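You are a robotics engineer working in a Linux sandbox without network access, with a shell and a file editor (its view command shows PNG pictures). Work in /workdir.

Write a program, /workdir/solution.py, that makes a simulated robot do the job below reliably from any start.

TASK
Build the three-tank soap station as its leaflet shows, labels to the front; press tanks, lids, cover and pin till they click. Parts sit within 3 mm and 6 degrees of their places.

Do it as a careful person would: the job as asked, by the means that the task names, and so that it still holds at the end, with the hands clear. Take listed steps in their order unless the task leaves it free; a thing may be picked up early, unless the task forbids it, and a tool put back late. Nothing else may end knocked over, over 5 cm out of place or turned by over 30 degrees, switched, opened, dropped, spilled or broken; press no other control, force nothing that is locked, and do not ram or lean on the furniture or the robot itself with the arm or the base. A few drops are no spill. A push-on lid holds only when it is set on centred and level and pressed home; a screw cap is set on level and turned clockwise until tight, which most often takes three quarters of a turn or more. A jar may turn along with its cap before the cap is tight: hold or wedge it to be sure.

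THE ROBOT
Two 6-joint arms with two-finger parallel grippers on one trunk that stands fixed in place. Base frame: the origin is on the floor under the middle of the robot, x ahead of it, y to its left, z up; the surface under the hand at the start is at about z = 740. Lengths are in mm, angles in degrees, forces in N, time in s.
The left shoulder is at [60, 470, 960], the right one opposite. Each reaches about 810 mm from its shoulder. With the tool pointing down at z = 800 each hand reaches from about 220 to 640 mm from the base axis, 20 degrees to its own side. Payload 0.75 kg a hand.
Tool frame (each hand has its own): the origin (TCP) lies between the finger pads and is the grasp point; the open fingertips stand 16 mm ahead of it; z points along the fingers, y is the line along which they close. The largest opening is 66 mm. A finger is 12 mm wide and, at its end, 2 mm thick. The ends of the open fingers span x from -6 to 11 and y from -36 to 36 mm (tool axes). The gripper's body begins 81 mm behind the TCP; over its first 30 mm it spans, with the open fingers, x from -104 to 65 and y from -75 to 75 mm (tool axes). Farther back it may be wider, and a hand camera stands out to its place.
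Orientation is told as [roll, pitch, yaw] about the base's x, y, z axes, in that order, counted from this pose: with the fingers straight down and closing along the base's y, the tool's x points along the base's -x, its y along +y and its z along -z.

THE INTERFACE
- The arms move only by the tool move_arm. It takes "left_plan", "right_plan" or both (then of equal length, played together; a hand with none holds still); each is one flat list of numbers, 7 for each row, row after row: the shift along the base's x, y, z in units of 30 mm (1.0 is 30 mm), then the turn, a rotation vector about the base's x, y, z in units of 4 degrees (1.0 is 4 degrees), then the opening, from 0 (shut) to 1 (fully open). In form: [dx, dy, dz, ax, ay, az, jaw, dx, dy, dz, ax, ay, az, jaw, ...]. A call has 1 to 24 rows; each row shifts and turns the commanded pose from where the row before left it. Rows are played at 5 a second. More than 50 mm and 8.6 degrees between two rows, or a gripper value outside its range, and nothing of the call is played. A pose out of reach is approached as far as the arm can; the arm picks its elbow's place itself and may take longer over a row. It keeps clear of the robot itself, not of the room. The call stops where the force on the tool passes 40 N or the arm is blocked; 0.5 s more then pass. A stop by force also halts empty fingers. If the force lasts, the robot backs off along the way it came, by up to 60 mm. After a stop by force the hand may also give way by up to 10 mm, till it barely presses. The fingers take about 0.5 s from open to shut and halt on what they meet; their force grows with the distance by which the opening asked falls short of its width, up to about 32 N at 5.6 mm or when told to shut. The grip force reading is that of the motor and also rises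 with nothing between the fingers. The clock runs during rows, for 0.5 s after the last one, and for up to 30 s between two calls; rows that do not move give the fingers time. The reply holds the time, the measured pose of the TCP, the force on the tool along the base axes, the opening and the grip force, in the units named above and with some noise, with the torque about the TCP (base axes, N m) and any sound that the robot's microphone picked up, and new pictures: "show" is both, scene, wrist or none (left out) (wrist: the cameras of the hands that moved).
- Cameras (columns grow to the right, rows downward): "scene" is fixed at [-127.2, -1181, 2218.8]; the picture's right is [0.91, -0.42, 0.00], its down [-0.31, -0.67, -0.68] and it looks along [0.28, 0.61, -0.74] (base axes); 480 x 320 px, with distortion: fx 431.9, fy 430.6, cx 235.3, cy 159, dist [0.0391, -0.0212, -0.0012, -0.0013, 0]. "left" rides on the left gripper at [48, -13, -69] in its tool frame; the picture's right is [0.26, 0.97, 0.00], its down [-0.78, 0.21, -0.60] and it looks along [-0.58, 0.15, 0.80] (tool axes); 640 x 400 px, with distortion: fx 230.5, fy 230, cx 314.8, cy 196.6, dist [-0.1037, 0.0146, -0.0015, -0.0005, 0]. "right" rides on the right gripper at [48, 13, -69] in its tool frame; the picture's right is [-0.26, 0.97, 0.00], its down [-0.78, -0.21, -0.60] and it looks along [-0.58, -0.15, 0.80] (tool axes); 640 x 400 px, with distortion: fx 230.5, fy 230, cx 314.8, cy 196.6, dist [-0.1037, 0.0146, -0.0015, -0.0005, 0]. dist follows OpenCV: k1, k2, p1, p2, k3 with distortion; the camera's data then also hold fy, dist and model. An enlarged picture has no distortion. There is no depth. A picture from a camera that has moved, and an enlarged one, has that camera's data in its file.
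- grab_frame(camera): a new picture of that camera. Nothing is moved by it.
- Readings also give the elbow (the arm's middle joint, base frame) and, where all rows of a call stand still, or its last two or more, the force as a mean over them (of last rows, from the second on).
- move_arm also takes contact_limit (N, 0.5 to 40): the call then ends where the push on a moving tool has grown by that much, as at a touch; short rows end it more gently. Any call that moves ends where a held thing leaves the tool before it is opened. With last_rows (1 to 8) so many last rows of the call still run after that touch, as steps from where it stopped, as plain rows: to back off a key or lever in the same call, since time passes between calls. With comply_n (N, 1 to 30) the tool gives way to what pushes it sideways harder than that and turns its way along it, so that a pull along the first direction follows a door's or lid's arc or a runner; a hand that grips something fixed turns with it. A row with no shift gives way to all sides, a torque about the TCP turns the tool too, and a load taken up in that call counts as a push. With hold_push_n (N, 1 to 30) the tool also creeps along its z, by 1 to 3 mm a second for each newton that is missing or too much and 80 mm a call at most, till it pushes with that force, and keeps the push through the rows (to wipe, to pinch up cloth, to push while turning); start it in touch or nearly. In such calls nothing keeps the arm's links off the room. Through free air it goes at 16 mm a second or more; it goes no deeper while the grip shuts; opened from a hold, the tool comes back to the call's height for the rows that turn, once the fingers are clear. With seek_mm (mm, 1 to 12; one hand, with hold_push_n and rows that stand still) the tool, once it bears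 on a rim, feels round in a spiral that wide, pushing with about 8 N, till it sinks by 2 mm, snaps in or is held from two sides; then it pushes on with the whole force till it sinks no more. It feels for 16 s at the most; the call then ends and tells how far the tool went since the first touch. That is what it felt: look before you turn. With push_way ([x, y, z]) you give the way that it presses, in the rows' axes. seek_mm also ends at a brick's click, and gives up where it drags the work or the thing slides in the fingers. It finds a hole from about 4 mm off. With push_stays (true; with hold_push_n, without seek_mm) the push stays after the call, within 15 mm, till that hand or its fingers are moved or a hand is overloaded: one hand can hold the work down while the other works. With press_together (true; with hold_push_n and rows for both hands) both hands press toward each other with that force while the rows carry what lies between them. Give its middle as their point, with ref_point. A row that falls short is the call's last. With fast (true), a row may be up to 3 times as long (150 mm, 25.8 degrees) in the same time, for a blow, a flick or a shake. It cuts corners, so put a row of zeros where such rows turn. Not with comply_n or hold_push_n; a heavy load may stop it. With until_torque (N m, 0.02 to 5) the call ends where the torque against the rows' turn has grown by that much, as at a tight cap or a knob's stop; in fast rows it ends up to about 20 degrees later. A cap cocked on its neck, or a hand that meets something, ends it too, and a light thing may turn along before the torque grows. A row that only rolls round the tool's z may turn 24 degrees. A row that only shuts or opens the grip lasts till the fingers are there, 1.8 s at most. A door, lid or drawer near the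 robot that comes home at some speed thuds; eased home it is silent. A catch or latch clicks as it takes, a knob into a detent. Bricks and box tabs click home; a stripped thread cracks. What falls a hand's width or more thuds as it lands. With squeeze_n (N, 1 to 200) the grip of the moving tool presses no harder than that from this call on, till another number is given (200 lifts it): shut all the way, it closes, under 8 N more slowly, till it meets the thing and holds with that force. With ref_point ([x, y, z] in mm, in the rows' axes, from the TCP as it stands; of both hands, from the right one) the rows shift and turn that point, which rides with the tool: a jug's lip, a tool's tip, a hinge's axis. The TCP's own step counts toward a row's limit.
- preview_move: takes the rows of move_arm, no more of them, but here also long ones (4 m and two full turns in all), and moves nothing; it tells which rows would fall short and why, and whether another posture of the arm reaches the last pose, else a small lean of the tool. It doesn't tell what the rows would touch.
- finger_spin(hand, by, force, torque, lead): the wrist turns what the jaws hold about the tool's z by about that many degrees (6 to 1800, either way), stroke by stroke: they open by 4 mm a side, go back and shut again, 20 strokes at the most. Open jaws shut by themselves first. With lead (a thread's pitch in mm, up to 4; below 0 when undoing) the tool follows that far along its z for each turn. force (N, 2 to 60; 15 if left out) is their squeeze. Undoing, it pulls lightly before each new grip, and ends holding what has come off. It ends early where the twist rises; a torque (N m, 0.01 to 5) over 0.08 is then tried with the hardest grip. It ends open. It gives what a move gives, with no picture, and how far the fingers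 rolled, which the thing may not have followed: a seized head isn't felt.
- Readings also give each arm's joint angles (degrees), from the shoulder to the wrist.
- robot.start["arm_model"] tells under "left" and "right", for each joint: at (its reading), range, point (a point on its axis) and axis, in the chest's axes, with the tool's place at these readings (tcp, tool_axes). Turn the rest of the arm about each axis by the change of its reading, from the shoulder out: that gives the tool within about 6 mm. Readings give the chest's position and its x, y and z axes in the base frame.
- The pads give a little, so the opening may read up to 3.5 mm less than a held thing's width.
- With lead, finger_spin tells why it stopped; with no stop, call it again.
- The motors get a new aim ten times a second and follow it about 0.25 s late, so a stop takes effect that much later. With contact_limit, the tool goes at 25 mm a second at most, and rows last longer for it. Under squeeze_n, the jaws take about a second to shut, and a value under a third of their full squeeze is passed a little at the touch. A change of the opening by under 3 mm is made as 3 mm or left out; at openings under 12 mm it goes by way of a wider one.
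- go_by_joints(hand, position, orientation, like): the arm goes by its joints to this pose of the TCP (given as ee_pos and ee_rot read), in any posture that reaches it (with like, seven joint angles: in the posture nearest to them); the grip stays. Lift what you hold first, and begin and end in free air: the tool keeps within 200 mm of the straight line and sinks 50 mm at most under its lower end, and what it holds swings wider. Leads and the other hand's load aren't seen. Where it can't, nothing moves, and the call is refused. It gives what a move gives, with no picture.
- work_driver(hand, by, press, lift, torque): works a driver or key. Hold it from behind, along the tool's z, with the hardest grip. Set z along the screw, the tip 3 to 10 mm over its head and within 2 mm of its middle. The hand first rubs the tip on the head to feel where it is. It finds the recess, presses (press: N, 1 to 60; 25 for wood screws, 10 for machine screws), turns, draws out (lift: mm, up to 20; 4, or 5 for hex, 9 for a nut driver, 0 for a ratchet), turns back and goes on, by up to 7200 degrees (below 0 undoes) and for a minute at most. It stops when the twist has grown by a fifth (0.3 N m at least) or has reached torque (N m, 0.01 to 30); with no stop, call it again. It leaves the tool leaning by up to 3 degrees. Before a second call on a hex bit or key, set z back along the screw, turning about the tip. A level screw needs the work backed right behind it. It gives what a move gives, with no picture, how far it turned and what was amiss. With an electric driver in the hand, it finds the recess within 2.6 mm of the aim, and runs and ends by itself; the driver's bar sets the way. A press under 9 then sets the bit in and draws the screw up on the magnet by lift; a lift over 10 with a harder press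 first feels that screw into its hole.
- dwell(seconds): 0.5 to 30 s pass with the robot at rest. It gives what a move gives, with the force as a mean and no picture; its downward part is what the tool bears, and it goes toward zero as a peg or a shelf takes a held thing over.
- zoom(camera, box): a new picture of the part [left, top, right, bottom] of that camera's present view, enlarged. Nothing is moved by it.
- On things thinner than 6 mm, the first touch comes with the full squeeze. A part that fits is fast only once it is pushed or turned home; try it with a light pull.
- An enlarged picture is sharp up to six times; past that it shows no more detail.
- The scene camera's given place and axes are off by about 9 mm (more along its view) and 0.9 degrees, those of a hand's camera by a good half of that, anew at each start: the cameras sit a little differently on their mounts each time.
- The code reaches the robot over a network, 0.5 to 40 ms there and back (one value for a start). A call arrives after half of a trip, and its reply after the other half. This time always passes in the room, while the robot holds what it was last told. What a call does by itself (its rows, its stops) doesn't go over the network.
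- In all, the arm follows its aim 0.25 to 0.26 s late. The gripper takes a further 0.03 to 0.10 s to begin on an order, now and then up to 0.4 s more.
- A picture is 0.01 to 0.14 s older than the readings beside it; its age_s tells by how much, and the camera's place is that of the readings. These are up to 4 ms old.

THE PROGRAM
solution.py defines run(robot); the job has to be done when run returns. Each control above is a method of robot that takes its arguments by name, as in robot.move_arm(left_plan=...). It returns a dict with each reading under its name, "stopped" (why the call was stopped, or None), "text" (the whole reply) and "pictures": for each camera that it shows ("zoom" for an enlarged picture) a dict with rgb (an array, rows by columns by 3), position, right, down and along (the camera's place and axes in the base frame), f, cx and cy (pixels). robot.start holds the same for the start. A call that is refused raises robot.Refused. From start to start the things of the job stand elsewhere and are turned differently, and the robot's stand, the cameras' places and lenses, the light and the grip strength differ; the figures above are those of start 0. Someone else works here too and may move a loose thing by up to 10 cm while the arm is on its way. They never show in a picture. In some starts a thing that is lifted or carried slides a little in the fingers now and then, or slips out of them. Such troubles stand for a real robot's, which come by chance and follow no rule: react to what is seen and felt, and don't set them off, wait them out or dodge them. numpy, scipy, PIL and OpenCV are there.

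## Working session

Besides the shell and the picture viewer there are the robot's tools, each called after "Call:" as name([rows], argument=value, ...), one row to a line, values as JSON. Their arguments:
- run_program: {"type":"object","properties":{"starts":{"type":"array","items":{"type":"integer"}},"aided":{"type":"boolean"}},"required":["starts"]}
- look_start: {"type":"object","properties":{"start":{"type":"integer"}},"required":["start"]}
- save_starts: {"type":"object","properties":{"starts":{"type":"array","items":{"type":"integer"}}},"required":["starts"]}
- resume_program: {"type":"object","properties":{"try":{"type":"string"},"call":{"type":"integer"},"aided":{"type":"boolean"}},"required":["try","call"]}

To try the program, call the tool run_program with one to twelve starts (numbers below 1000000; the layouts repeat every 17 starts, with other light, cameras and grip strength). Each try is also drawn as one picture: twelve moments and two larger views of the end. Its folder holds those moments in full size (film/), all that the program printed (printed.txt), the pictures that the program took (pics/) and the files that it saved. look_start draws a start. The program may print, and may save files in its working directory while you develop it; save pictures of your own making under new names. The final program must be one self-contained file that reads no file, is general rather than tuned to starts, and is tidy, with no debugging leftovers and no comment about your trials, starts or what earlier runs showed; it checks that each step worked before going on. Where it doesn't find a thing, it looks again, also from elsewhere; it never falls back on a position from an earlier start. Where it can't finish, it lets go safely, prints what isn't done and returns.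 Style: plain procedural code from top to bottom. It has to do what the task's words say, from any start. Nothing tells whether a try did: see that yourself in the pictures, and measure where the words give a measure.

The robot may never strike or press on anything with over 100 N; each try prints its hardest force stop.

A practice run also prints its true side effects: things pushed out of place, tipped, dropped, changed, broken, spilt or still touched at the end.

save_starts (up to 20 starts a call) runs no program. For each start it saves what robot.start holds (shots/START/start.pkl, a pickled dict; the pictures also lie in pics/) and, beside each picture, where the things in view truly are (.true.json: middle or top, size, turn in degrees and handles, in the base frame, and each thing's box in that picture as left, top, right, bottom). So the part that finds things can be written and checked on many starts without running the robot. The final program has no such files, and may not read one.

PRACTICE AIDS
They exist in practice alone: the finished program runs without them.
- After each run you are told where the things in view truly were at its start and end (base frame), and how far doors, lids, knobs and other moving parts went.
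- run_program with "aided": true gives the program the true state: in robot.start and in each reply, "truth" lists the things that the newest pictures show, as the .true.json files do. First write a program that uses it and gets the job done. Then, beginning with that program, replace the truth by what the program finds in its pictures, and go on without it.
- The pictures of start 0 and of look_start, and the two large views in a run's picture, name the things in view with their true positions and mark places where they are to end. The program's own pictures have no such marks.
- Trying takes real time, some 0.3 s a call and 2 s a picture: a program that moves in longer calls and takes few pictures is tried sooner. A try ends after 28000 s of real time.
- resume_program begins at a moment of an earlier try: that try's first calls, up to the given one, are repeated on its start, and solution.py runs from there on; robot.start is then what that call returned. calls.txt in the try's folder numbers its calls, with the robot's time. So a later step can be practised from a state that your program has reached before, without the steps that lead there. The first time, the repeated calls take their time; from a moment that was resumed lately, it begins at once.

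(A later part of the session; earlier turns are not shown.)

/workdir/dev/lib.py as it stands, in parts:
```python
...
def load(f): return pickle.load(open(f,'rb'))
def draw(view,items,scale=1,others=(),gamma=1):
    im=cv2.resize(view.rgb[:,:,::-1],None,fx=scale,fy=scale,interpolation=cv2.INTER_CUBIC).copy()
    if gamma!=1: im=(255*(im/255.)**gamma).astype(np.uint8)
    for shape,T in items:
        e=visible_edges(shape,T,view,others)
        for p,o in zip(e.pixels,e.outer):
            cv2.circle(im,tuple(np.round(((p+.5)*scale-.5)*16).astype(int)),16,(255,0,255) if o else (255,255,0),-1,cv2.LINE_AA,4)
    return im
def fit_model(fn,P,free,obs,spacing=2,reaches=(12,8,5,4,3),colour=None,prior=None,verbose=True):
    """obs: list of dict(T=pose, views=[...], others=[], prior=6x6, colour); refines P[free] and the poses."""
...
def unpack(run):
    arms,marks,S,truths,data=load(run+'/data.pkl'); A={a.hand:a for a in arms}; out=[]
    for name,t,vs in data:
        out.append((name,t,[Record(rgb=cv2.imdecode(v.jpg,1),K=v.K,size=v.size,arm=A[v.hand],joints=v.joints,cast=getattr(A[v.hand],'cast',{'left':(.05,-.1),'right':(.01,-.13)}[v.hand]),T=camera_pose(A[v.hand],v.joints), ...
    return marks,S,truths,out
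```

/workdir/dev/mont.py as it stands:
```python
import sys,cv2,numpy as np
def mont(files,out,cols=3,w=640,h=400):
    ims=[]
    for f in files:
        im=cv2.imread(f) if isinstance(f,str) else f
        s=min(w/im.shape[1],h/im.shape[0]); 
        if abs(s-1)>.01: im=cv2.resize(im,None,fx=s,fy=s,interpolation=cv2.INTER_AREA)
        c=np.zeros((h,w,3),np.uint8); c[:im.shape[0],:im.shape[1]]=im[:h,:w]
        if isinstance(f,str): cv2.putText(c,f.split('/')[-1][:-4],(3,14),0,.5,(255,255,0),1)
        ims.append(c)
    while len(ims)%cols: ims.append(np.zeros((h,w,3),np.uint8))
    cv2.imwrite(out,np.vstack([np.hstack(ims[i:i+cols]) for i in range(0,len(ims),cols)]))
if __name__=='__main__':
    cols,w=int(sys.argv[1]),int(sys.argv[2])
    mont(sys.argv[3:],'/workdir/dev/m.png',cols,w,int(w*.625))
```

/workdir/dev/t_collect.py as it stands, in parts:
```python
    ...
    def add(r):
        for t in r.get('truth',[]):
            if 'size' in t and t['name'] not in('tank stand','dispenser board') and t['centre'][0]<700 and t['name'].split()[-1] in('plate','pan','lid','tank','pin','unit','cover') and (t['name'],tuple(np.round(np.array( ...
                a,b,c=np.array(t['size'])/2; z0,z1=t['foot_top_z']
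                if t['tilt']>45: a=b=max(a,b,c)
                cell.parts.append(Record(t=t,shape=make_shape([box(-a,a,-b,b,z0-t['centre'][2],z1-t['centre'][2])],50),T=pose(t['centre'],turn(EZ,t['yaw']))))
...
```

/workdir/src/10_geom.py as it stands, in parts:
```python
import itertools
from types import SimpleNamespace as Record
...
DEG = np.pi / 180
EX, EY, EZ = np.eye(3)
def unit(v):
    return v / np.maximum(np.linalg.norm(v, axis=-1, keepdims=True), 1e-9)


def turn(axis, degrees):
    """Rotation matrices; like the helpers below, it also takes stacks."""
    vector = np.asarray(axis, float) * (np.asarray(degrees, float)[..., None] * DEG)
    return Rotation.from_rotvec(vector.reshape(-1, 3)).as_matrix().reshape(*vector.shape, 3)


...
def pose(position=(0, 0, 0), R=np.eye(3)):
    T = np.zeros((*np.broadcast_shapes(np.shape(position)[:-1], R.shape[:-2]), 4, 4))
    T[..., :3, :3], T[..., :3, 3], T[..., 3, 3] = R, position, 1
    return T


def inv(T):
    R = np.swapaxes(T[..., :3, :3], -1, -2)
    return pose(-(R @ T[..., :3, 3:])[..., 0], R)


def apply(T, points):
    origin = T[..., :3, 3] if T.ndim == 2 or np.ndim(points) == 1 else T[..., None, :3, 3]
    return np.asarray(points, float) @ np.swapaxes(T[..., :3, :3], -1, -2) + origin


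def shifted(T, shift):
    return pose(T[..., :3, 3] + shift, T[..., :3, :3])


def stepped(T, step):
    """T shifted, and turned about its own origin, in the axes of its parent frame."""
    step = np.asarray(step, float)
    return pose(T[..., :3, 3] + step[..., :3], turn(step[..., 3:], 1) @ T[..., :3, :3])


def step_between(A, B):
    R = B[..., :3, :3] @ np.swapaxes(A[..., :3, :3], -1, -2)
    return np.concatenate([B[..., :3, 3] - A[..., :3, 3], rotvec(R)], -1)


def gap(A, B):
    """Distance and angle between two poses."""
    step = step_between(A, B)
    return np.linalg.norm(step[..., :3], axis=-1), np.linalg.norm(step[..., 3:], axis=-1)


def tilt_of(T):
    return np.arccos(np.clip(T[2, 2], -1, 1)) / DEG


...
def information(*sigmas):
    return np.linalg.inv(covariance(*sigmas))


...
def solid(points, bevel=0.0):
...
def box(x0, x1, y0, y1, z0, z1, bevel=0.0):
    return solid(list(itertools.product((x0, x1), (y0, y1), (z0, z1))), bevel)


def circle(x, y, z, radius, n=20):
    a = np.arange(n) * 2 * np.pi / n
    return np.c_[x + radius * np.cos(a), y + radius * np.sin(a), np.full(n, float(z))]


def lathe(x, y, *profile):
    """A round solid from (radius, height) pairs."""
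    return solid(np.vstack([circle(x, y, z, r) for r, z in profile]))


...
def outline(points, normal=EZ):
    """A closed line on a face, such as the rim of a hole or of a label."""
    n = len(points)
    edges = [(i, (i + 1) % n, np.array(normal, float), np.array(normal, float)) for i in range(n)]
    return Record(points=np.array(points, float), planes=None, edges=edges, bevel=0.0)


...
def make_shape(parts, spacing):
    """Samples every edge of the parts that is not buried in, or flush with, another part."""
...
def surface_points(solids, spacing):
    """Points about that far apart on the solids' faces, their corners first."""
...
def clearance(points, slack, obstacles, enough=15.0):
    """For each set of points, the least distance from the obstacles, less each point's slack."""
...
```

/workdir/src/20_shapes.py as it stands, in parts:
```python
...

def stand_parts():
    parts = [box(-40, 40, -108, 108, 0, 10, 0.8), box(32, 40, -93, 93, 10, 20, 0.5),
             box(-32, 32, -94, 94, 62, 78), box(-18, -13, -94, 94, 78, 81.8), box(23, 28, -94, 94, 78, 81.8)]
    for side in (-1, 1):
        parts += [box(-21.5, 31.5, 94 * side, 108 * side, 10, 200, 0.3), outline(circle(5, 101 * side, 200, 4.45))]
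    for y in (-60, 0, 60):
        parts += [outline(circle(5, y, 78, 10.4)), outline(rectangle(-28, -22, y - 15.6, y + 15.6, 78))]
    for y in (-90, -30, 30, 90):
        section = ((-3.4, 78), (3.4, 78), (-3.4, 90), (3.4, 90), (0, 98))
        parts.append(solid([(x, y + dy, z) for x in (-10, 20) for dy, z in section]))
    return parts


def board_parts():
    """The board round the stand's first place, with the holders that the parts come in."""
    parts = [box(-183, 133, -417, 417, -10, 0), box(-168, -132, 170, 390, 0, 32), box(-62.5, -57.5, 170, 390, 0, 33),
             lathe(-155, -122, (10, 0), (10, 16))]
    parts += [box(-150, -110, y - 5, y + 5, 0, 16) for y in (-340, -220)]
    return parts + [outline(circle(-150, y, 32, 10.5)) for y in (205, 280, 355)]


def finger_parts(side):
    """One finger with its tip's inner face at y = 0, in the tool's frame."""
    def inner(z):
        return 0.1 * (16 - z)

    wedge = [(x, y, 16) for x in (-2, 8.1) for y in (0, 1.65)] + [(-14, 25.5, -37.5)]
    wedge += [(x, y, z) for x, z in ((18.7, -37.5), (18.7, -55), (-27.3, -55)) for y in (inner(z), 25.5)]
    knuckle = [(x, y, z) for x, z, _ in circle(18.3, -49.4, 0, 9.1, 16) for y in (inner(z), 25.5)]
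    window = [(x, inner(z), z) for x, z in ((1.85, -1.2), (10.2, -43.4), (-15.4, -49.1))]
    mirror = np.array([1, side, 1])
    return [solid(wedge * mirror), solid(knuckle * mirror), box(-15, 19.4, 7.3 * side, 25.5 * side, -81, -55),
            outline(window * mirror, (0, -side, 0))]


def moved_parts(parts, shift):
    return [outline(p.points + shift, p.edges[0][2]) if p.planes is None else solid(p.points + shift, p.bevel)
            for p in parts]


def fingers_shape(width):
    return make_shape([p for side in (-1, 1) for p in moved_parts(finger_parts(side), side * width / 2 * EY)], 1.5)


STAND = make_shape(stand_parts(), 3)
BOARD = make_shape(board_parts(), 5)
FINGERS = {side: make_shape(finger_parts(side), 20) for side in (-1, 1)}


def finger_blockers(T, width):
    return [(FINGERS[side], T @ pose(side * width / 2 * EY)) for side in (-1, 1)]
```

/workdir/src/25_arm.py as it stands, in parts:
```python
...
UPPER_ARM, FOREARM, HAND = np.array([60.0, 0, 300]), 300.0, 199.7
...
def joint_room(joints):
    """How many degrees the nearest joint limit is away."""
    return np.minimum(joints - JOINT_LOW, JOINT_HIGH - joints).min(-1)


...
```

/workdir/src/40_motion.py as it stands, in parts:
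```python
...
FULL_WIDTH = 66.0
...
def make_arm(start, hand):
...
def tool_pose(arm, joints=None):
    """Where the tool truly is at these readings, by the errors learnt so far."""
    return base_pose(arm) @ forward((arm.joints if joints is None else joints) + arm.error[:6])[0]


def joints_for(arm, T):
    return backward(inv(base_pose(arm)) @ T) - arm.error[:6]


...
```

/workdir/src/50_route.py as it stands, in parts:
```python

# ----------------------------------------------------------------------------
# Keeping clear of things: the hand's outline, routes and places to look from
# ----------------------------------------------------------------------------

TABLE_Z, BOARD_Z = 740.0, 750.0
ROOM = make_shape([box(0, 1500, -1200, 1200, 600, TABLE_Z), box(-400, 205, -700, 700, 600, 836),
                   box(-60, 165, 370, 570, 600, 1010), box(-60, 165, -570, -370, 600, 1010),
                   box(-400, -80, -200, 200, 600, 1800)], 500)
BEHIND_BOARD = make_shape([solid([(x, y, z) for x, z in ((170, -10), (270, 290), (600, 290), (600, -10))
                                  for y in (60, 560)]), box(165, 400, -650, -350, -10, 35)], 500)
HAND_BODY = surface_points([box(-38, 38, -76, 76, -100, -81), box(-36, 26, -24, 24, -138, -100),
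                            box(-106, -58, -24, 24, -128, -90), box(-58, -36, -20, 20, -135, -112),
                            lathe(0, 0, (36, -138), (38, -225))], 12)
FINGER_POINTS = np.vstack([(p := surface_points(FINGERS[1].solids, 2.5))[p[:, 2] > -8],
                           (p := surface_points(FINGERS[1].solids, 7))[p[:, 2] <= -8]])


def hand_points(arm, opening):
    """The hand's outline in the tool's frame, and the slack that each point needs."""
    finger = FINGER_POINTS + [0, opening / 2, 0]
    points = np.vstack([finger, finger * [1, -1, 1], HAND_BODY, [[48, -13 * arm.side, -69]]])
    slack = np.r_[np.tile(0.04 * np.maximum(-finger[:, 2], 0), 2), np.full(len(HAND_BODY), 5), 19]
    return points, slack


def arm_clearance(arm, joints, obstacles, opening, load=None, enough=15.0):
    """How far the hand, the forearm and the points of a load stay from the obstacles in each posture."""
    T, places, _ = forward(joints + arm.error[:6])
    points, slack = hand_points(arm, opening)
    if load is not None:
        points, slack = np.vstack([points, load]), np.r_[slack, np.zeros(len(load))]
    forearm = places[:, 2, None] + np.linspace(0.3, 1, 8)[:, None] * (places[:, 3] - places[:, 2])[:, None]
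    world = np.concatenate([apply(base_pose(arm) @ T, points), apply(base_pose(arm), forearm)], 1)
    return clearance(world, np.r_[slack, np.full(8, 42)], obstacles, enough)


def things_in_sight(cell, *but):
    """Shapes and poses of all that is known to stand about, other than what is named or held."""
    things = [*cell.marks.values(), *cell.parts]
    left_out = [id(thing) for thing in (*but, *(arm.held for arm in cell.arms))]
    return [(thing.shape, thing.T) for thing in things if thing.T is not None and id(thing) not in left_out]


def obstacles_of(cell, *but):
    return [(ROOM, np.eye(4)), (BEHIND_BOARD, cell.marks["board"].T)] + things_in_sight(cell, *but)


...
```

View /workdir/dev/m.png

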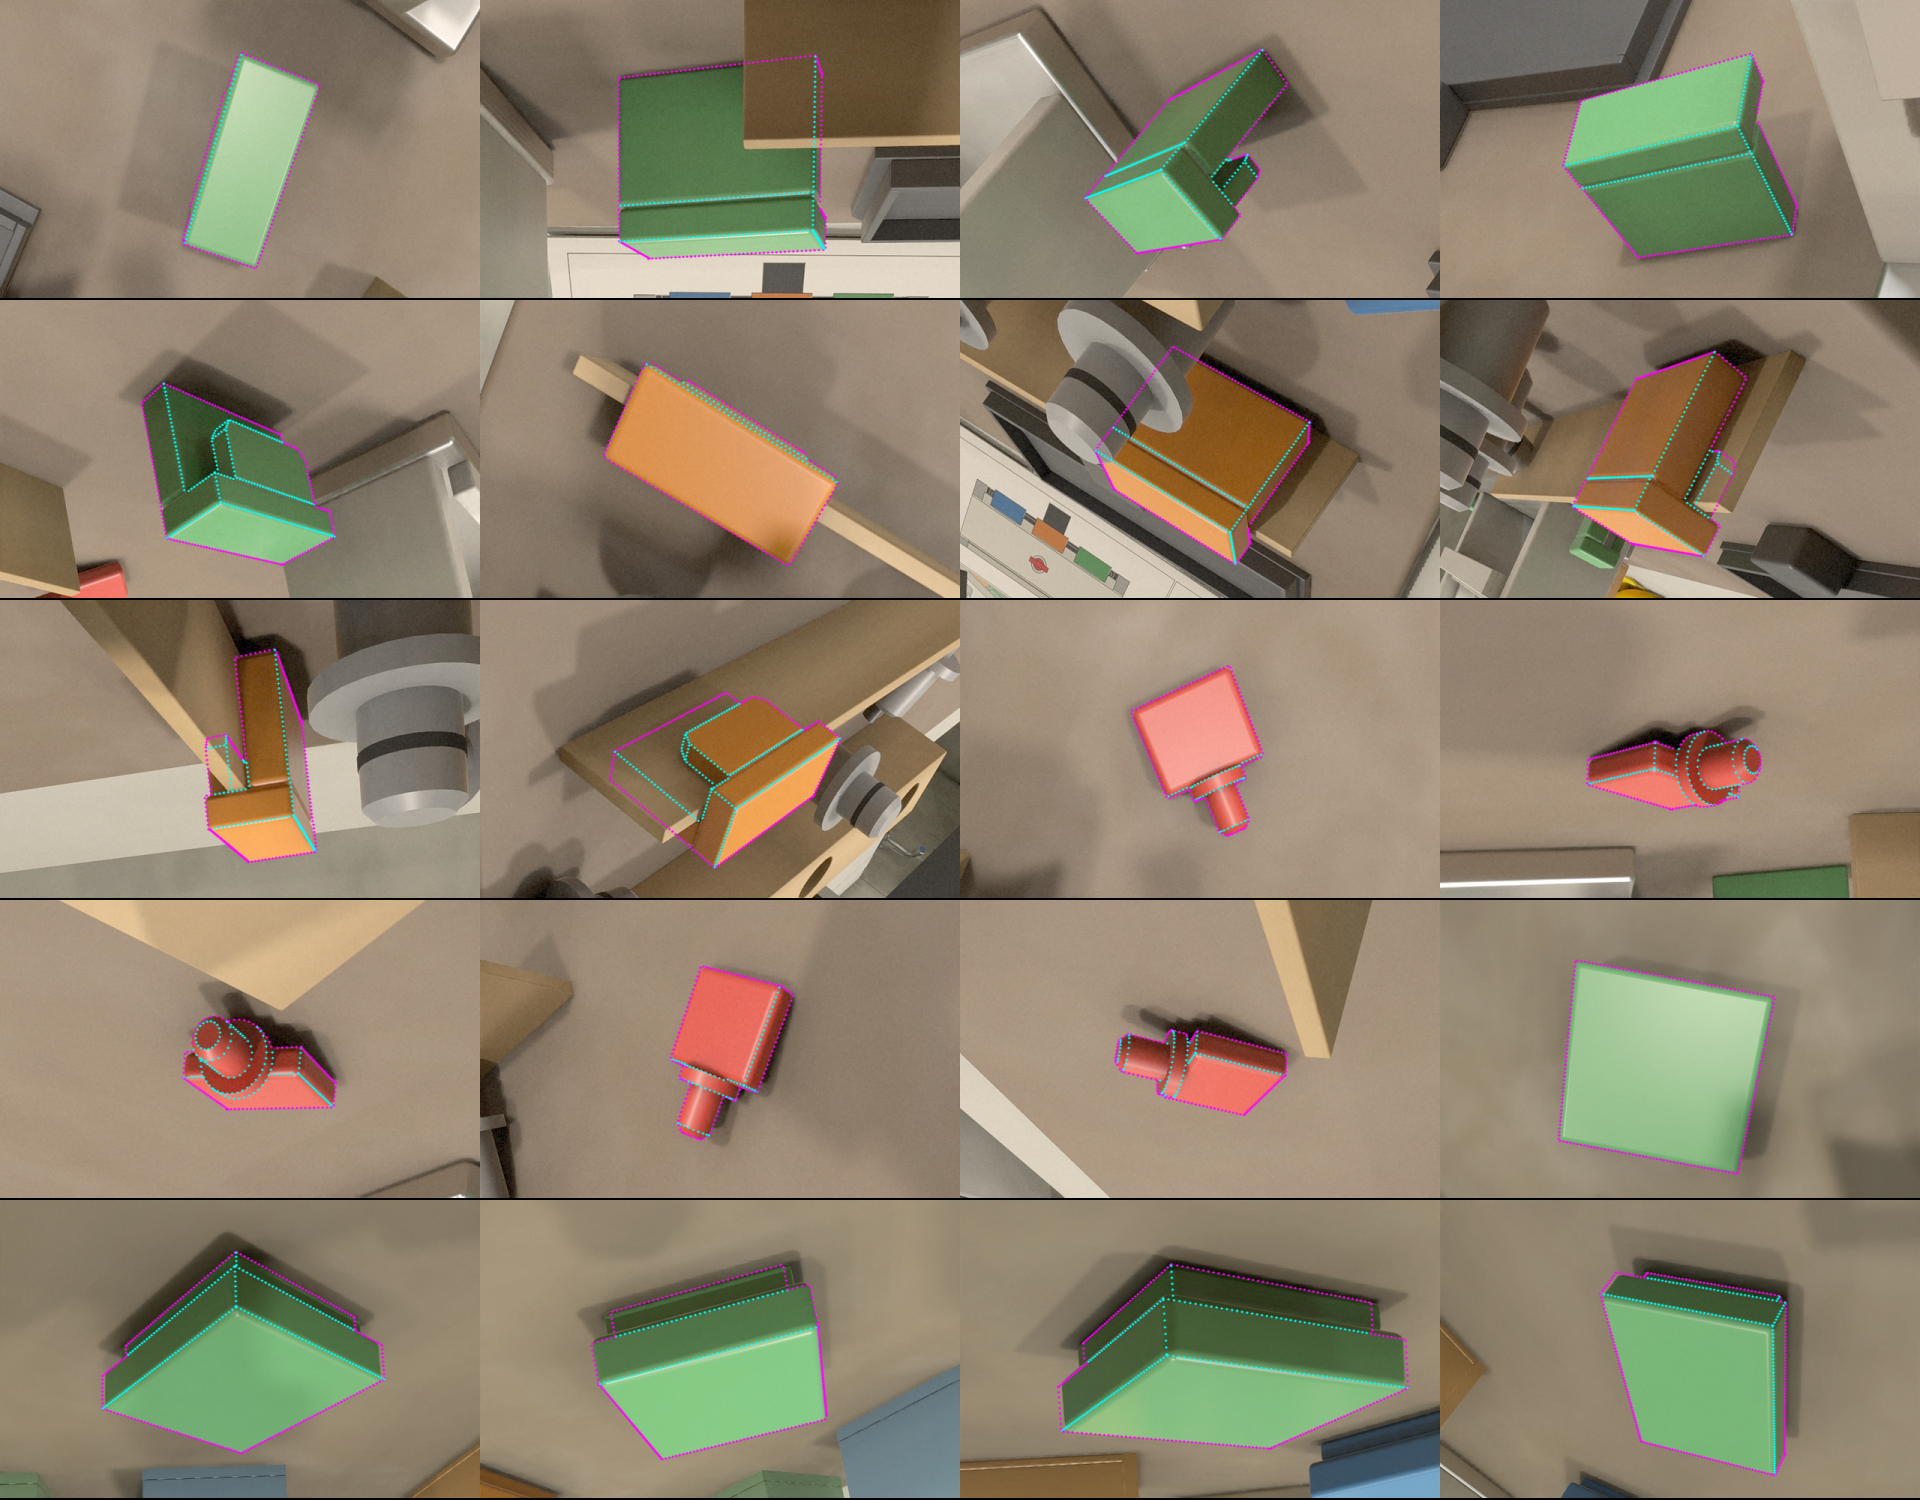

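```bash
cd /workdir && cat > dev/fit_board.py <<'E'
exec(open('/workdir/dev/lib.py').read())
marks,S,tr,D=unpack('runs/013_start3')
print(marks['board'],marks['stand'],S)
def board(m):
    p=[box(m.x0,m.x1,-m.y0,m.y1,-10,0),box(m.r0,m.r1,m.ry0,m.ry1,0,m.rh),box(m.l0,m.l1,m.ly0,m.ly1,0,m.lh),lathe(m.gx,m.gy,(m.gr,0),(m.gr,m.gh))]
    p+=[box(m.c0,m.c1,y-m.cw,y+m.cw,0,m.ch) for y in(m.cy0,m.cy1)]
    return p+[outline(circle(m.hx,y,m.rh,m.hr)) for y in(m.h0,m.h1,m.h2)]
Q=dict(x0=-183,x1=133,y0=417,y1=417.01,r0=-168,r1=-132,ry0=170,ry1=390,rh=34,l0=-62,l1=-58,ly0=160,ly1=400,lh=32,gx=-155,gy=-122,gr=10,gh=14,c0=-150,c1=-110,cw=5,ch=18,cy0=-340,cy1=-220,hx=-150,hr=10.5,h0=205,h1=280,h2=355)
O=[dict(T=marks['board'],views=[d[2][0]],prior=information(1,1,1,.2,.2,.2),others=[(STAND,marks['stand'])]+finger_blockers(tool_pose(d[2][0].arm,d[2][0].joints),66)) for d in D]
Q,sh=fit_model(board,Q,list(Q),O,spacing=2,reaches=(10,8,6,5,4,3))
ims=[draw(O[i]['views'][0],[(sh,O[i]['T'])],others=O[i]['others'],gamma=.7) for i in (1,3,20,37,53,54,55,56)]
v=D[45][2][1]; ims.append((255*(v.rgb[20:220,140:460,::-1]/255)**.5).astype(np.uint8))
mont(ims,'dev/m.png',3,640,400)
E
time python3 dev/fit_board.py
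```

```text
[[  1.     0.     0.   539.97]
 [ -0.     1.     0.    -0.78]
 [  0.     0.     1.   750.  ]
 [  0.     0.     0.     1.  ]] [[  1.     0.     0.   541.37]
 [ -0.     1.     0.    -0.81]
 [  0.     0.     1.   750.  ]
 [  0.     0.     0.     1.  ]] [545.   0. 750.]
x0=-183.66, x1=134.04, y0=418.34, y1=418.78, r0=-167.29, r1=-131.47, ry0=180.21, ry1=379.93, rh=34.34, l0=-61.41, l1=-57.31, ly0=165.38, ly1=394.85, lh=31.85, gx=-154.43, gy=-124.56, gr=11.44, gh=14.52, c0=-153.01, c1=-104.27, cw=4.85, ch=19.95, cy0=-336.59, cy1=-218.45?, hx=-149.38, hr=10.32, h0=205.07, h1=280.08, h2=355.00
scores [0.58 0.66 0.56 0.59 0.66 0.44 0.34 0.59 0.47 0.5  0.48 0.52 0.55 0.43 0.6  0.44 0.52 0.5  0.5  0.49 0.36 0.43 0.51 0.4  0.58 0.46 0.65 0.48 0.61 0.57 0.39 0.48 0.53
 0.53 0.6  0.57 0.48 0.4  0.48 0.31 0.45 0.2  0.59 0.48 0.42 0.24 0.21 0.42 0.39 0.32 0.58 0.54 0.57 0.33 0.32 0.44 0.26]
real	0m6.131s
user	0m8.669s
sys	0m0.425s
```

View /workdir/dev/m.png

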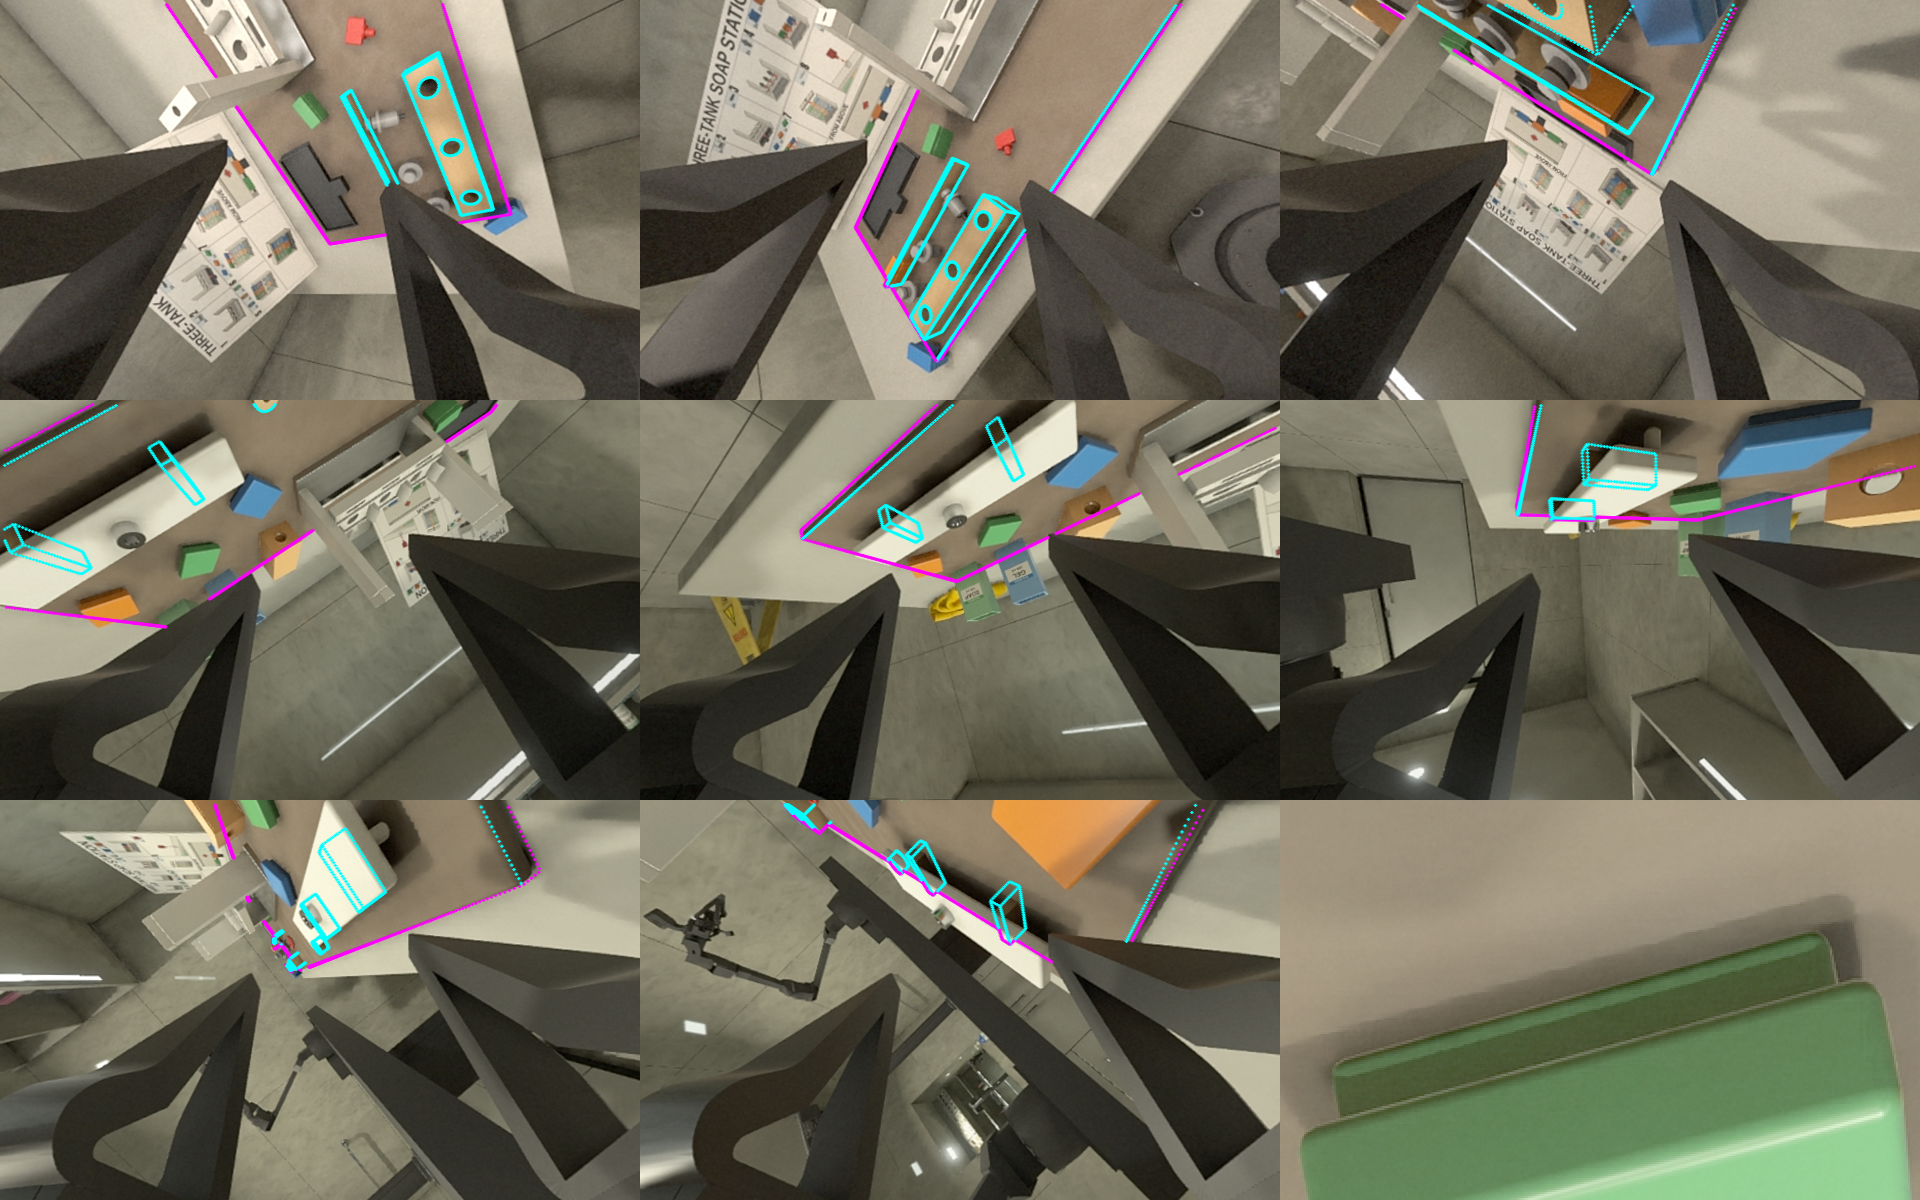

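```bash
cd /workdir && python3 - <<'E'
s=open('src/20_shapes.py').read()
a=s.index('def board_parts'); b=s.index('def finger_parts')
s=s[:a]+'''def board_parts():
    """The board round the stand's first place, with the holders that the parts come in."""
    parts = [box(-184, 133.5, -418.5, 418.5, -10, 0, 1.5), box(-168, -132, 180, 380, 0, 34, 0.5),
             box(-62, -58, 165, 395, 0, 32), lathe(-155, -125, (11.5, 0), (11.5, 14.5))]
    parts += [box(-155, -105, y - 4.5, y + 4.5, 0, 18) for y in (-340, -220)]
    return parts + [outline(circle(-150, y, 34, 10.4)) for y in RACK_HOLES]


def walls(x, y, thickness, z0, z1):
    return [box(-x, thickness - x, -y, y, z0, z1), box(x - thickness, x, -y, y, z0, z1),
            box(-x, x, -y, thickness - y, z0, z1), box(-x, x, y - thickness, y, z0, z1)]


def pan_parts():
    floor = solid([(x, y * side, z) for x, y in ((-36, 92.5), (31, 92.5), (36, 87.5)) for side in (-1, 1) for z in (0, 4)])
    return [floor, box(-61.3, -36, -14.5, 14.5, 0, 16, 1.0), *walls(36, 89.3, 2.5, 4, 12)]


def pump_parts():
    return [lathe(0, 0, (3, 0), (3, 8)), lathe(0, 0, (8, 8), (10, 10), (10, 32)), lathe(0, 0, (15, 32), (15, 35.7)),
            lathe(0, 0, (8, 35.7), (8, 50), (6, 52)), lathe(0, 0, (8.1, 41.5), (8.1, 44))]


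def plate_parts():
    tongue = solid([(x, y * side, z) for y, z in ((15, 28), (15, 15.8), (13, 12.9)) for side in (-1, 1) for x in (4.7, 9.6)])
    return [box(-9.8, -0.5, -22, 22, 0, 28, 1.2), box(-9.8, 9.7, -22, 22, 28, 36, 1.2), tongue]


def tank_parts():
    label = [(-23, y, z) for y, z in ((-20, 41), (20, 41), (20, 69), (-20, 69))]
    return [box(-23, 23, -26, 26, 0, 4), *walls(23, 26, 2.3, 4, 98), outline(label, -EX),
            outline(circle(0, 0, 0, 8.2), -EZ), outline(circle(0, 0, 4, 8.2))]


def lid_parts():
    return [box(-23, 23, -26, 26, 7.8, 17, 1.2), box(-20, 20, -23, 23, 0, 7.8, 1.2)]


def cover_parts():
    pegs = [lathe(0, y, (2.8, 0), (4, 2), (4, 14)) for y in (-101, 101)]
    return [box(-25, 25, -108, 108, 14, 23, 1.5), lathe(0, 0, (10, 23), (10, 36)), outline(circle(0, 0, 36, 5.6)), *pegs]


def pin_parts():
    return [lathe(0, 0, (2.5, 0), (4, 1.6), (4, 11)), lathe(0, 0, (7, 11), (7, 14)), box(-2.9, 2.9, -13, 13, 14, 36, 1.2)]


'''+s[b:]
s=s.replace('''def stand_parts():''','''RACK_HOLES = (205, 280, 355)


def stand_parts():''')
open('src/20_shapes.py','w').write(s)
open('src/55_kinds.py','w').write('''

# ----------------------------------------------------------------------------
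# What is known of each kind of part: how it lies, is held and goes in
# ----------------------------------------------------------------------------

PAD = np.array([3.0, 0, 11])        # the middle of the pads' hold, in the tool's frame


def make_grips(shape, holds):
    """Tool poses in the part's frame: each hold (point, closing line, width, cost) from all round."""
    frames, widths, costs = [], [], []
    for point, line, width, cost in holds:
        for y in (np.array(line, float), -np.array(line, float)):
            z = turn(y, np.arange(0, 360, 10)) @ -EZ
            R = np.stack([np.cross(y, z), np.broadcast_to(y, z.shape), z], -1)
            T = pose(point - R @ PAD, R)
            free = clearance(apply(T, hand_points(0, width + 2)[0]), 0.0, [(shape, np.eye(4))]) > 0.3
            frames += list(T[free])
            widths += [width] * free.sum()
            costs += [cost] * free.sum()
    return Record(T=np.array(frames), width=np.array(widths, float), cost=np.array(costs, float))


def rest_pose(shape, down):
    """The part lying on the plane z = 0, that side down and its middle over the origin."""
    R = Rotation.align_vectors([-EZ], [unit(np.array(down, float))])[0].as_matrix()
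    return pose(-(R @ shape.centre) * [1, 1, 0] - EZ * (shape.corners @ R[2]).min(), R)


def make_kind(name, parts, symmetry, downs, steady, holds, seat, depth, press=None):
    """Downs: the sides it may lie on, of which the steady ones will do to put it down.
    Seat: its place in the stand. Depth: how far above that it first meets it. Press: where to press it."""
    shape = make_shape(parts, 1.5)
    rests = np.array([rest_pose(shape, down) for down in downs])
    return Record(name=name, shape=shape, points=surface_points(shape.solids, 5), rests=rests, steady=rests[list(steady)],
                  turns=pose(R=turn(EZ, np.arange(symmetry) * 360 / symmetry)), grips=make_grips(shape, holds),
                  seat=np.array(seat, float), depth=depth, press=press)


PAN = make_kind("drip pan", pan_parts(), 1, [-EZ, (0.06, 0, 1)], [0],
                [((-51, 0, 9), EY, 29, 0), ((34.7, 0, 10), EX, 2.5, 25), ((-34.7, 35, 10), EX, 2.5, 25),
                 ((-34.7, -35, 10), EX, 2.5, 25)], (-4, 0, 10), 0)
PUMP = make_kind("pump", pump_parts(), 24, [-EZ, (1, 0, -0.227), EZ], [1],
                 [((0, 0, 45), EY, 16, 0), ((0, 0, 22), EY, 20, 5)], (5, 0, 46), 32)
PLATE = make_kind("push plate", plate_parts(), 1, [-EZ, -EX, (1, 0, -0.78), EY, -EY, EZ, EX], [1, 0],
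                  [((-3, 0, 30), EY, 44, 0), ((-5, 0, 22), EY, 44, 2), ((0, 0, 32), EX, 19.5, 20)], (-32.2, 0, 50), 15.1)
TANK = make_kind("tank", tank_parts(), 1, [-EZ, -EX, EX, EY, -EY, EZ], [0, 1, 2, 3, 4],
                 [((0, 0, 86), EX, 46, 0), ((0, 0, 65), EX, 46, 3), ((0, 0, 86), EY, 52, 2), ((0, 0, 60), EY, 52, 4),
                  ((0, -14, 86), EX, 46, 8), ((0, 14, 86), EX, 46, 8), ((-14, 0, 86), EY, 52, 10),
                  ((-21.85, 0, 89), EX, 2.3, 25), ((21.85, 0, 89), EX, 2.3, 25)],
                 (5, 0, 81.8), 16.2, [(-21.85, 0, 98), (0, -24.85, 98), (0, 24.85, 98), (21.85, 0, 98)])
LID = make_kind("lid", lid_parts(), 2, [-EZ, EZ, (1, 0, -0.38), (0, 1, -0.38), EX, EY], [0, 1],
                [((0, 0, 13), EX, 46, 0), ((0, 0, 13), EY, 52, 2), ((0, -14, 13), EX, 46, 8), ((0, 14, 13), EX, 46, 8),
                 ((-12, 0, 13), EY, 52, 10), ((12, 0, 13), EY, 52, 10)], (5, 0, 172), 7.8, [(0, 0, 17)])
COVER = make_kind("top cover", cover_parts(), 2, [(0.63, 0, -1), -EZ, (0.87, 0, 1), EX], [0],
                  [((0, y, 19), EX, 50, abs(y) / 3) for y in (0, -25, 25)]
                  + [((0, 0, 30), line, 20, 8) for line in turn(EZ, np.arange(0, 180, 22.5)) @ EX],
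                  (5, 0, 186), 14, [(0, -95, 23), (0, 95, 23)])
PIN = make_kind("lock pin", pin_parts(), 2, [(1, 0, 0.186), (1, 0, -0.32), EZ, EY], [0],
                [((0, 0, 25), EY, 26, 0), ((1.5, 0, 22), EY, 26, 1), ((-1.5, 0, 22), EY, 26, 1), ((0, 0, 28), EX, 5.8, 3)],
                (5, 0, 211), 11, [(0, 0, 36)])
BAYS = (("green", "soap", 60), ("orange", "lotion", 0), ("blue", "gel", -60))


def make_part(name, kind, colour, y=0):
    return Record(name=name, kind=kind, shape=kind.shape, colour=colour, seat=pose(kind.seat + y * EY), T=None, fitted=False)


def make_parts():
    """All parts, in the leaflet's order."""
    parts = [make_part(PAN.name, PAN, None)]
    parts += [make_part(f"{soap} pump", PUMP, None, y) for _, soap, y in BAYS]
    parts += [make_part(f"{colour} push plate", PLATE, colour, y) for colour, _, y in BAYS]
    parts += [make_part(f"{soap} tank", TANK, colour.replace("orange", "amber"), y) for colour, soap, y in BAYS]
    parts += [make_part(f"{soap} lid", LID, colour, y) for colour, soap, y in BAYS]
    return parts + [make_part(COVER.name, COVER, None), make_part(PIN.name, PIN, "red")]
''')
s=open('src/50_route.py').read()
s=s.replace('def hand_points(arm, opening):','def hand_points(side, opening):').replace('[[48, -13 * arm.side, -69]]','[[48, -13 * side, -69]]').replace('hand_points(arm, opening)','hand_points(arm.side, opening)')
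open('src/50_route.py','w').write(s)
E
cat > dev/v4.py <<'E'
import time; t=time.time()
exec(open('/workdir/dev/lib.py').read())
print(time.time()-t, len(hand_points(1,40)[0]))
for k in (PAN,PUMP,PLATE,TANK,LID,COVER,PIN): print(k.name,len(k.grips.T),len(k.points),len(k.shape.points),[round(tilt_of(r)) for r in k.rests])
st=load('shots/1/start.pkl'); arm=make_arm(st,'left')
q=arm.parked+np.random.normal(size=(300,6))*10; t=time.time()
c=arm_clearance(arm,q,[(ROOM,np.eye(4)),(STAND,pose((495,50,750))),(BOARD,pose((495,50,750)))],40); print(time.time()-t)
print(tool_pose(arm,arm.parked))
E
python3 dev/v4.py
```

```text
1.4124085903167725 1427
drip pan 54 1359 1746 [0, 177]
pump 76 220 1140 [0, 77, 180]
push plate 216 259 435 [0, 90, 52, 90, 90, 180, 90]
tank 526 1344 1200 [0, 90, 90, 90, 90, 180]
lid 432 377 540 [0, 180, 69, 69, 90, 90]
top cover 276 1177 1532 [32, 0, 139, 90]
lock pin 268 116 424 [101, 72, 180, 90]
0.21800494194030762
[[  -0.94   -0.21    0.25  328.72]
 [  -0.2     0.98    0.05  527.12]
 [  -0.26    0.     -0.97 1116.45]
 [   0.      0.      0.      1.  ]]
```

```bash
cd /workdir && cat > src/70_plan.py <<'E'


# ----------------------------------------------------------------------------
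# Choosing hand and grip. Where no one grip suits both the part as it lies and
# its seat, the part is put down on a free spot of the board and taken anew
# ----------------------------------------------------------------------------

BACK_OFF = pose((0, 0, -38))
RELAY_COST = 150.0


def jaw_for(width):
    return min(max(width + 10, 13.0), FULL_WIDTH)


def seat_of(cell, part):
    return cell.marks["stand"].T @ part.seat


def way_to_seat(kind):
    """Shifts from the seat, in the stand's axes, that a part passes on its way in."""
    if kind is PAN:
        return np.array([(-85, 0, 28), (-45, 0, 22), (-28, 0, 3), (0, 0, 1.0)])
    return np.array([(-35 if kind in (COVER, PIN) else -58, 0, kind.depth + 14), (0, 0, kind.depth + 7), (0, 0, 0.0)])


def way_to_rest(kind):
    return np.array([(0, 0, {PUMP.name: 42, PAN.name: 40}.get(kind.name, 28)), (0, 0, 0.0)])


def passes(tools, way):
    """The tool's poses on the way of a part, and backed off from its end."""
    return np.stack([shifted(tools, shift) for shift in way] + [tools @ BACK_OFF])


def posture_cost(arm, tools, way):
    """How awkward the postures are for these tool poses; infinite where they are out of reach."""
    cost = np.full(tools.shape[:-2], np.inf)
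    wrist = tools[..., :3, 3] - HAND * tools[..., :3, 2]
    near = (np.linalg.norm(wrist - arm.shoulder, axis=-1) < 612) & (wrist[..., 2] > TABLE_Z + 45)
    joints = joints_for(arm, passes(tools[near], way))
    room, swing = joint_room(joints).min(0), np.ptp(joints, axis=0).max(-1)
    bend = np.maximum(32 - joints[..., 4].min(0), 0)
    cost[near] = np.where((room > 1.5) & (swing < 45), 60 / (np.maximum(room, 0) + 1) + 0.5 * bend + 0.2 * swing, np.inf)
    return cost


def crowding_cost(cell, arm, part, tool, width, way):
    """How near the hand comes to other things on that way; infinite where it would touch."""
    poses = passes(tool, way)
    poses = np.concatenate([poses, stepped(poses[:-1], step_between(poses[:-1], poses[1:]) / 2)])
    free = arm_clearance(arm, joints_for(arm, poses), obstacles_of(cell, part), jaw_for(width)).min()
    return 50 / (free + 0.5) if free > 0.8 else np.inf


def free_spots(cell, part, count=10):
    """The roomiest places on the board, a little apart."""
    grid = np.array([(x, y, 0) for x in range(-145, 96, 15) for y in range(-370, 371, 15)], float)
    board = cell.marks["board"].T
    others = [(HOLDERS, board)] + things_in_sight(cell, part, cell.marks["board"])
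    room = clearance(apply(board, grid[:, None] + [[0, 0, 6], [0, 0, 25]]), 0.0, others, 80.0)
    worth, spots = room - 0.08 * np.abs(apply(board, grid)[:, 1]) - 0.15 * np.maximum(grid[:, 0] + 60, 0), []
    for i in np.argsort(-worth):
        if room[i] > 25 and all(np.linalg.norm(grid[i] - grid[j]) > 40 for j in spots) and len(spots) < count:
            spots.append(i)
    return apply(board, grid[spots]), others


def relay_poses(cell, part):
    spots, others = free_spots(cell, part)
    yaws = np.arange(0, 360, 20) if len(part.kind.turns) != 2 else np.arange(0, 360, 30)
    poses = (pose(spots[:, None], turn(EZ, yaws))[:, :, None] @ part.kind.steady).reshape(-1, 4, 4)
    points = apply(poses, part.kind.points[::len(part.kind.points) // 300 + 1])
    footprint = apply(inv(cell.marks["board"].T), apply(poses, part.shape.corners).reshape(-1, 3)).reshape(len(poses), -1, 3)
    on_board = np.all((footprint > BOARD.low - 3) & (footprint < BOARD.high + [3, 3, 500]), (1, 2))
    return poses[on_board & (clearance(points, 0.0, others) > 10)]


def cheapest_chain(costs):
    """Stops and holds from the first stop to the second, by what each hold costs at each stop."""
    reach, came, best, chain = np.full(len(costs), np.inf), [], np.inf, None
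    reach[0] = 0
    for moves in range(1, 5):
        taken = reach[:, None] + costs
        total = taken.min(0) + costs
        came.append((taken.argmin(0), total.argmin(1)))
        reach = total.min(1) + RELAY_COST
        if reach[1] < best:
            best, chain, stop = reach[1], [], 1
            for source, hold in came[::-1]:
                chain.insert(0, (source[hold[stop]], stop, hold[stop]))
                stop = chain[0][0]
        reach[:2] = np.inf
    return chain


def plan_moves(cell, part, relays=None):
    """The moves that take a part to its seat, each with its hand, grip and the part's two poses."""
    kind, grips = part.kind, part.kind.grips
    stops = np.concatenate([[part.T, seat_of(cell, part)], np.zeros((0, 4, 4)) if relays is None else relays])
    ways = [way_to_rest(kind), way_to_seat(kind) @ stops[1, :3, :3].T] + [way_to_rest(kind)] * (len(stops) - 2)
    tools = (stops[:, None] @ kind.turns)[:, :, None] @ grips.T
    costs = np.stack([np.concatenate([posture_cost(arm, tools[k], ways[k.start]) for k in (slice(0, 1), slice(1, 2))]
                                     + ([posture_cost(arm, tools[2:], ways[2])] if len(stops) > 2 else []))
                      for arm in cell.arms], 2) + grips.cost
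    lowest = np.array([(hand_points(0, jaw_for(width))[0][::3] @ tools[..., g, 2, :3, None])[..., 0].min(-1)
                       for g, width in enumerate(grips.width)]).transpose(1, 2, 0) + tools[..., 2, 3]
    costs[2:] += np.where(lowest[2:] > BOARD_Z + 0.5, 8, np.inf)[:, :, None]
    costs[:2] += 8
    for hand, grip, stop, penalty in part.shunned:
        costs[stop, :, hand] += penalty * np.exp(-(gap(grips.T, grip)[1] / 25) ** 2)
    checked = set()
    while chain := cheapest_chain(costs.min(1).reshape(len(stops), -1)):
        moves, sure = [], True
        for start, end, hold in chain:
            hand, g = divmod(hold, len(grips.T))
            twists = [costs[stop, :, hand, g].argmin() for stop in (start, end)]
            for stop, twist in zip((start, end), twists):
                if (stop, twist, hold) not in checked:
                    checked.add((stop, twist, hold))
                    extra = crowding_cost(cell, cell.arms[hand], part, tools[stop, twist, g], grips.width[g], ways[stop]) - 8
                    costs[stop, twist, hand, g] += extra
                    sure = sure and extra < 1
            moves.append(Record(arm=cell.arms[hand], grip=grips.T[g], width=grips.width[g], final=end == 1,
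                                twist=kind.turns[twists[0]], end=stops[end] @ kind.turns[twists[1]]))
        if sure:
            return moves
        if len(checked) > 4000:
            break
    return plan_moves(cell, part, relay_poses(cell, part)) if relays is None else None
E
python3 - <<'E'
s=open('/workdir/src/20_shapes.py').read()
s=s.replace("FINGERS = {","HOLDERS = make_shape(board_parts()[1:], 50)\nFINGERS = {")
open('/workdir/src/20_shapes.py','w').write(s)
s=open('/workdir/src/55_kinds.py').read()
s=s.replace("T=None, fitted=False)","T=None,\n                  fitted=False, shunned=[])")
open('/workdir/src/55_kinds.py','w').write(s)
s=open('/workdir/src/50_route.py').read()
s=s.replace("def hand_points(side","@functools.lru_cache(maxsize=64)\ndef hand_points(side")
open('/workdir/src/50_route.py','w').write(s)
s=open('/workdir/src/10_geom.py').read()
s=s.replace("import itertools","import functools\nimport itertools")
open('/workdir/src/10_geom.py','w').write(s)
s=open('/workdir/src/70_plan.py').read()
s=s.replace("kind in (COVER, PIN)","kind is COVER or kind is PIN")
open('/workdir/src/70_plan.py','w').write(s)
E
cat >> dev/lib.py <<'E'
def truths_of(s):
    th={}
    for c in ['scene','left','right']:
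        for t in json.load(open(f'/workdir/shots/{s}/pics/000_{c}.true.json'))['things']: th[(t['name'],tuple(t['centre']))]=t
    return list(th.values())
def truth_pose(kind,t):
    r=min(kind.rests,key=lambda r:abs(tilt_of(r)-t['tilt'])) if t['tilt']>45 else np.eye(4)
    R=turn(EZ,t['yaw']+90)@r[:3,:3]
    T=pose(np.array(t['centre'])-R@kind.shape.centre,R); low=apply(T,kind.shape.corners)[:,2].min()
    return shifted(T,[0,0,(t['foot_top_z'][0] if t['tilt']<45 or kind is PLATE else 750 if t['centre'][2]>752 else 740)-low])
def fake_cell(s):
    st=load(f'/workdir/shots/{s}/start.pkl'); th=truths_of(s); S=pose(np.array([t for t in th if t['name']=='tank stand'][0]['centre'])-[0,0,100])
    cell=Record(arms=[make_arm(st,h) for h in('left','right')],marks=dict(stand=Record(shape=STAND,T=S),board=Record(shape=BOARD,T=S)),parts=make_parts())
    for a in cell.arms: a.joints=a.parked
    for p in cell.parts:
        c=[t for t in th if t['name']==('pump unit' if p.kind is PUMP else p.name)]
        if c: th.remove(c[0]); p.T=truth_pose(p.kind,c[0])
    return cell
E
cat > dev/t_plan.py <<'E'
exec(open('/workdir/dev/lib.py').read())
for s in map(int,sys.argv[1:]):
    cell=fake_cell(s); out=[]; t0=time.time()
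    for p in cell.parts:
        if p.T is None: out.append(p.name+' ?'); continue
        t=time.time(); m=plan_moves(cell,p)
        def d(m):
            T=m.end@m.grip; return '%s%d/%d'%(m.arm.hand[0].upper(),m.width,np.arccos(-T[2,2])/DEG)
        out.append(p.name.split()[-1]+('*' if tilt_of(p.T)>45 else '')+':'+('NONE' if m is None else '>'.join(map(d,m)))+('(%.0fs)'%(time.time()-t) if time.time()-t>4 else ''))
        p.T=seat_of(cell,p)
    print(s,cell.marks['stand'].T[:2,3],' '.join(out),'%.0fs'%(time.time()-t0),flush=True)
E
(timeout 550 python3 dev/t_plan.py 0 1 3 4 > /tmp/a.txt 2>&1 &  timeout 550 python3 dev/t_plan.py 6 8 9 15 > /tmp/b.txt 2>&1; wait); cat /tmp/a.txt /tmp/b.txt
```

```text
0 [445. -50.] pan:L29/20 pump:L16/17>R16/70(13s) pump:L16/40 pump:L16/40 plate:L44/0>L44/50 plate:L19/20>R44/50 plate:L44/40>R44/40 tank*:R52/80>R46/40 tank:R46/29 tank:R46/30 lid:R46/40 lid:R46/20 lid:R46/9 cover:R50/39 pin*:NONE(6s) 34s
1 [495. -50.] pan:NONE pump:L16/80 pump:L16/50 pump:R16/30 plate:L44/40>R44/50 plate:L44/50 plate:L44/9>R44/50 tank:R46/50 tank:R46/29 tank:R46/30 lid:R46/40 lid:R46/39 lid:R46/50 cover:R50/39 pin*:NONE(5s) 19s
3 [545.   0.] pan:L29/30 pump:L16/80 pump:L16/39 pump*:L20/12>R16/70(6s) plate:L19/20>L44/50 plate:L44/40 plate:L44/20>R44/50 tank:R46/20>L46/39 tank*:NONE tank:R46/39 lid:R46/29>L46/40 lid:NONE(5s) lid:R52/20>R46/40 cover:R50/50 pin*:NONE 27s
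4 [ 495. -150.] pan:NONE pump:L16/22>R16/70(8s) pump:R16/30 pump:L16/37>R16/70(8s) plate*:NONE plate:L44/20>R44/50 plate*:NONE tank:R46/30 tank*:R52/39>R46/20 tank:R46/20 lid:R46/29 lid:R46/20 lid:R52/0>R46/9(9s) cover:R50/50 pin*:R26/100 31s
6 [ 445. -100.] pan:NONE pump:L16/27>R16/70(11s) pump:R16/39 pump:R16/30 plate:L44/40 plate:L44/40>R44/40 plate*:NONE tank*:R52/0>R52/59>R46/40(4s) tank:R46/29 tank:R46/30 lid:R46/20 lid:R46/20 lid:R46/9 cover:R50/39 pin*:R26/100 25s
8 [445.   0.] pan:L29/9 pump:L16/30(5s) pump:L16/29 pump:L16/30 plate*:NONE plate:L44/40 plate:L44/50 tank:R46/50 tank:R46/29 tank:R46/30 lid:R46/40 lid:R46/30 lid:R46/9 cover:R50/39 pin*:R26/9>R26/100(8s) 18s
9 [545. -50.] pan:L29/0>R29/20 pump:L16/48>L16/70(7s) pump:L16/30>R16/39(4s) pump:L16/39>R16/70 plate:L44/20>R44/50 plate:L44/9>R44/50 plate:L44/9>R44/50 tank:R2/40 tank*:NONE tank:R46/30 lid:R46/50 lid:R46/9>R46/39 lid:R52/0>R46/40(7s) cover:R20/30>R20/69 pin*:NONE 37s
15 [ 545. -100.] pan:NONE pump*:L16/29>R16/70(9s) pump:R16/50 pump:R16/30 plate:R44/9>R44/50 plate:L44/40>R44/50 plate:L44/20>R44/50 tank:R2/40 tank:R46/29 tank:R46/30 lid:R46/40 lid:R46/30 lid:R46/20 cover:R50/39 pin*:R26/89 17s
```

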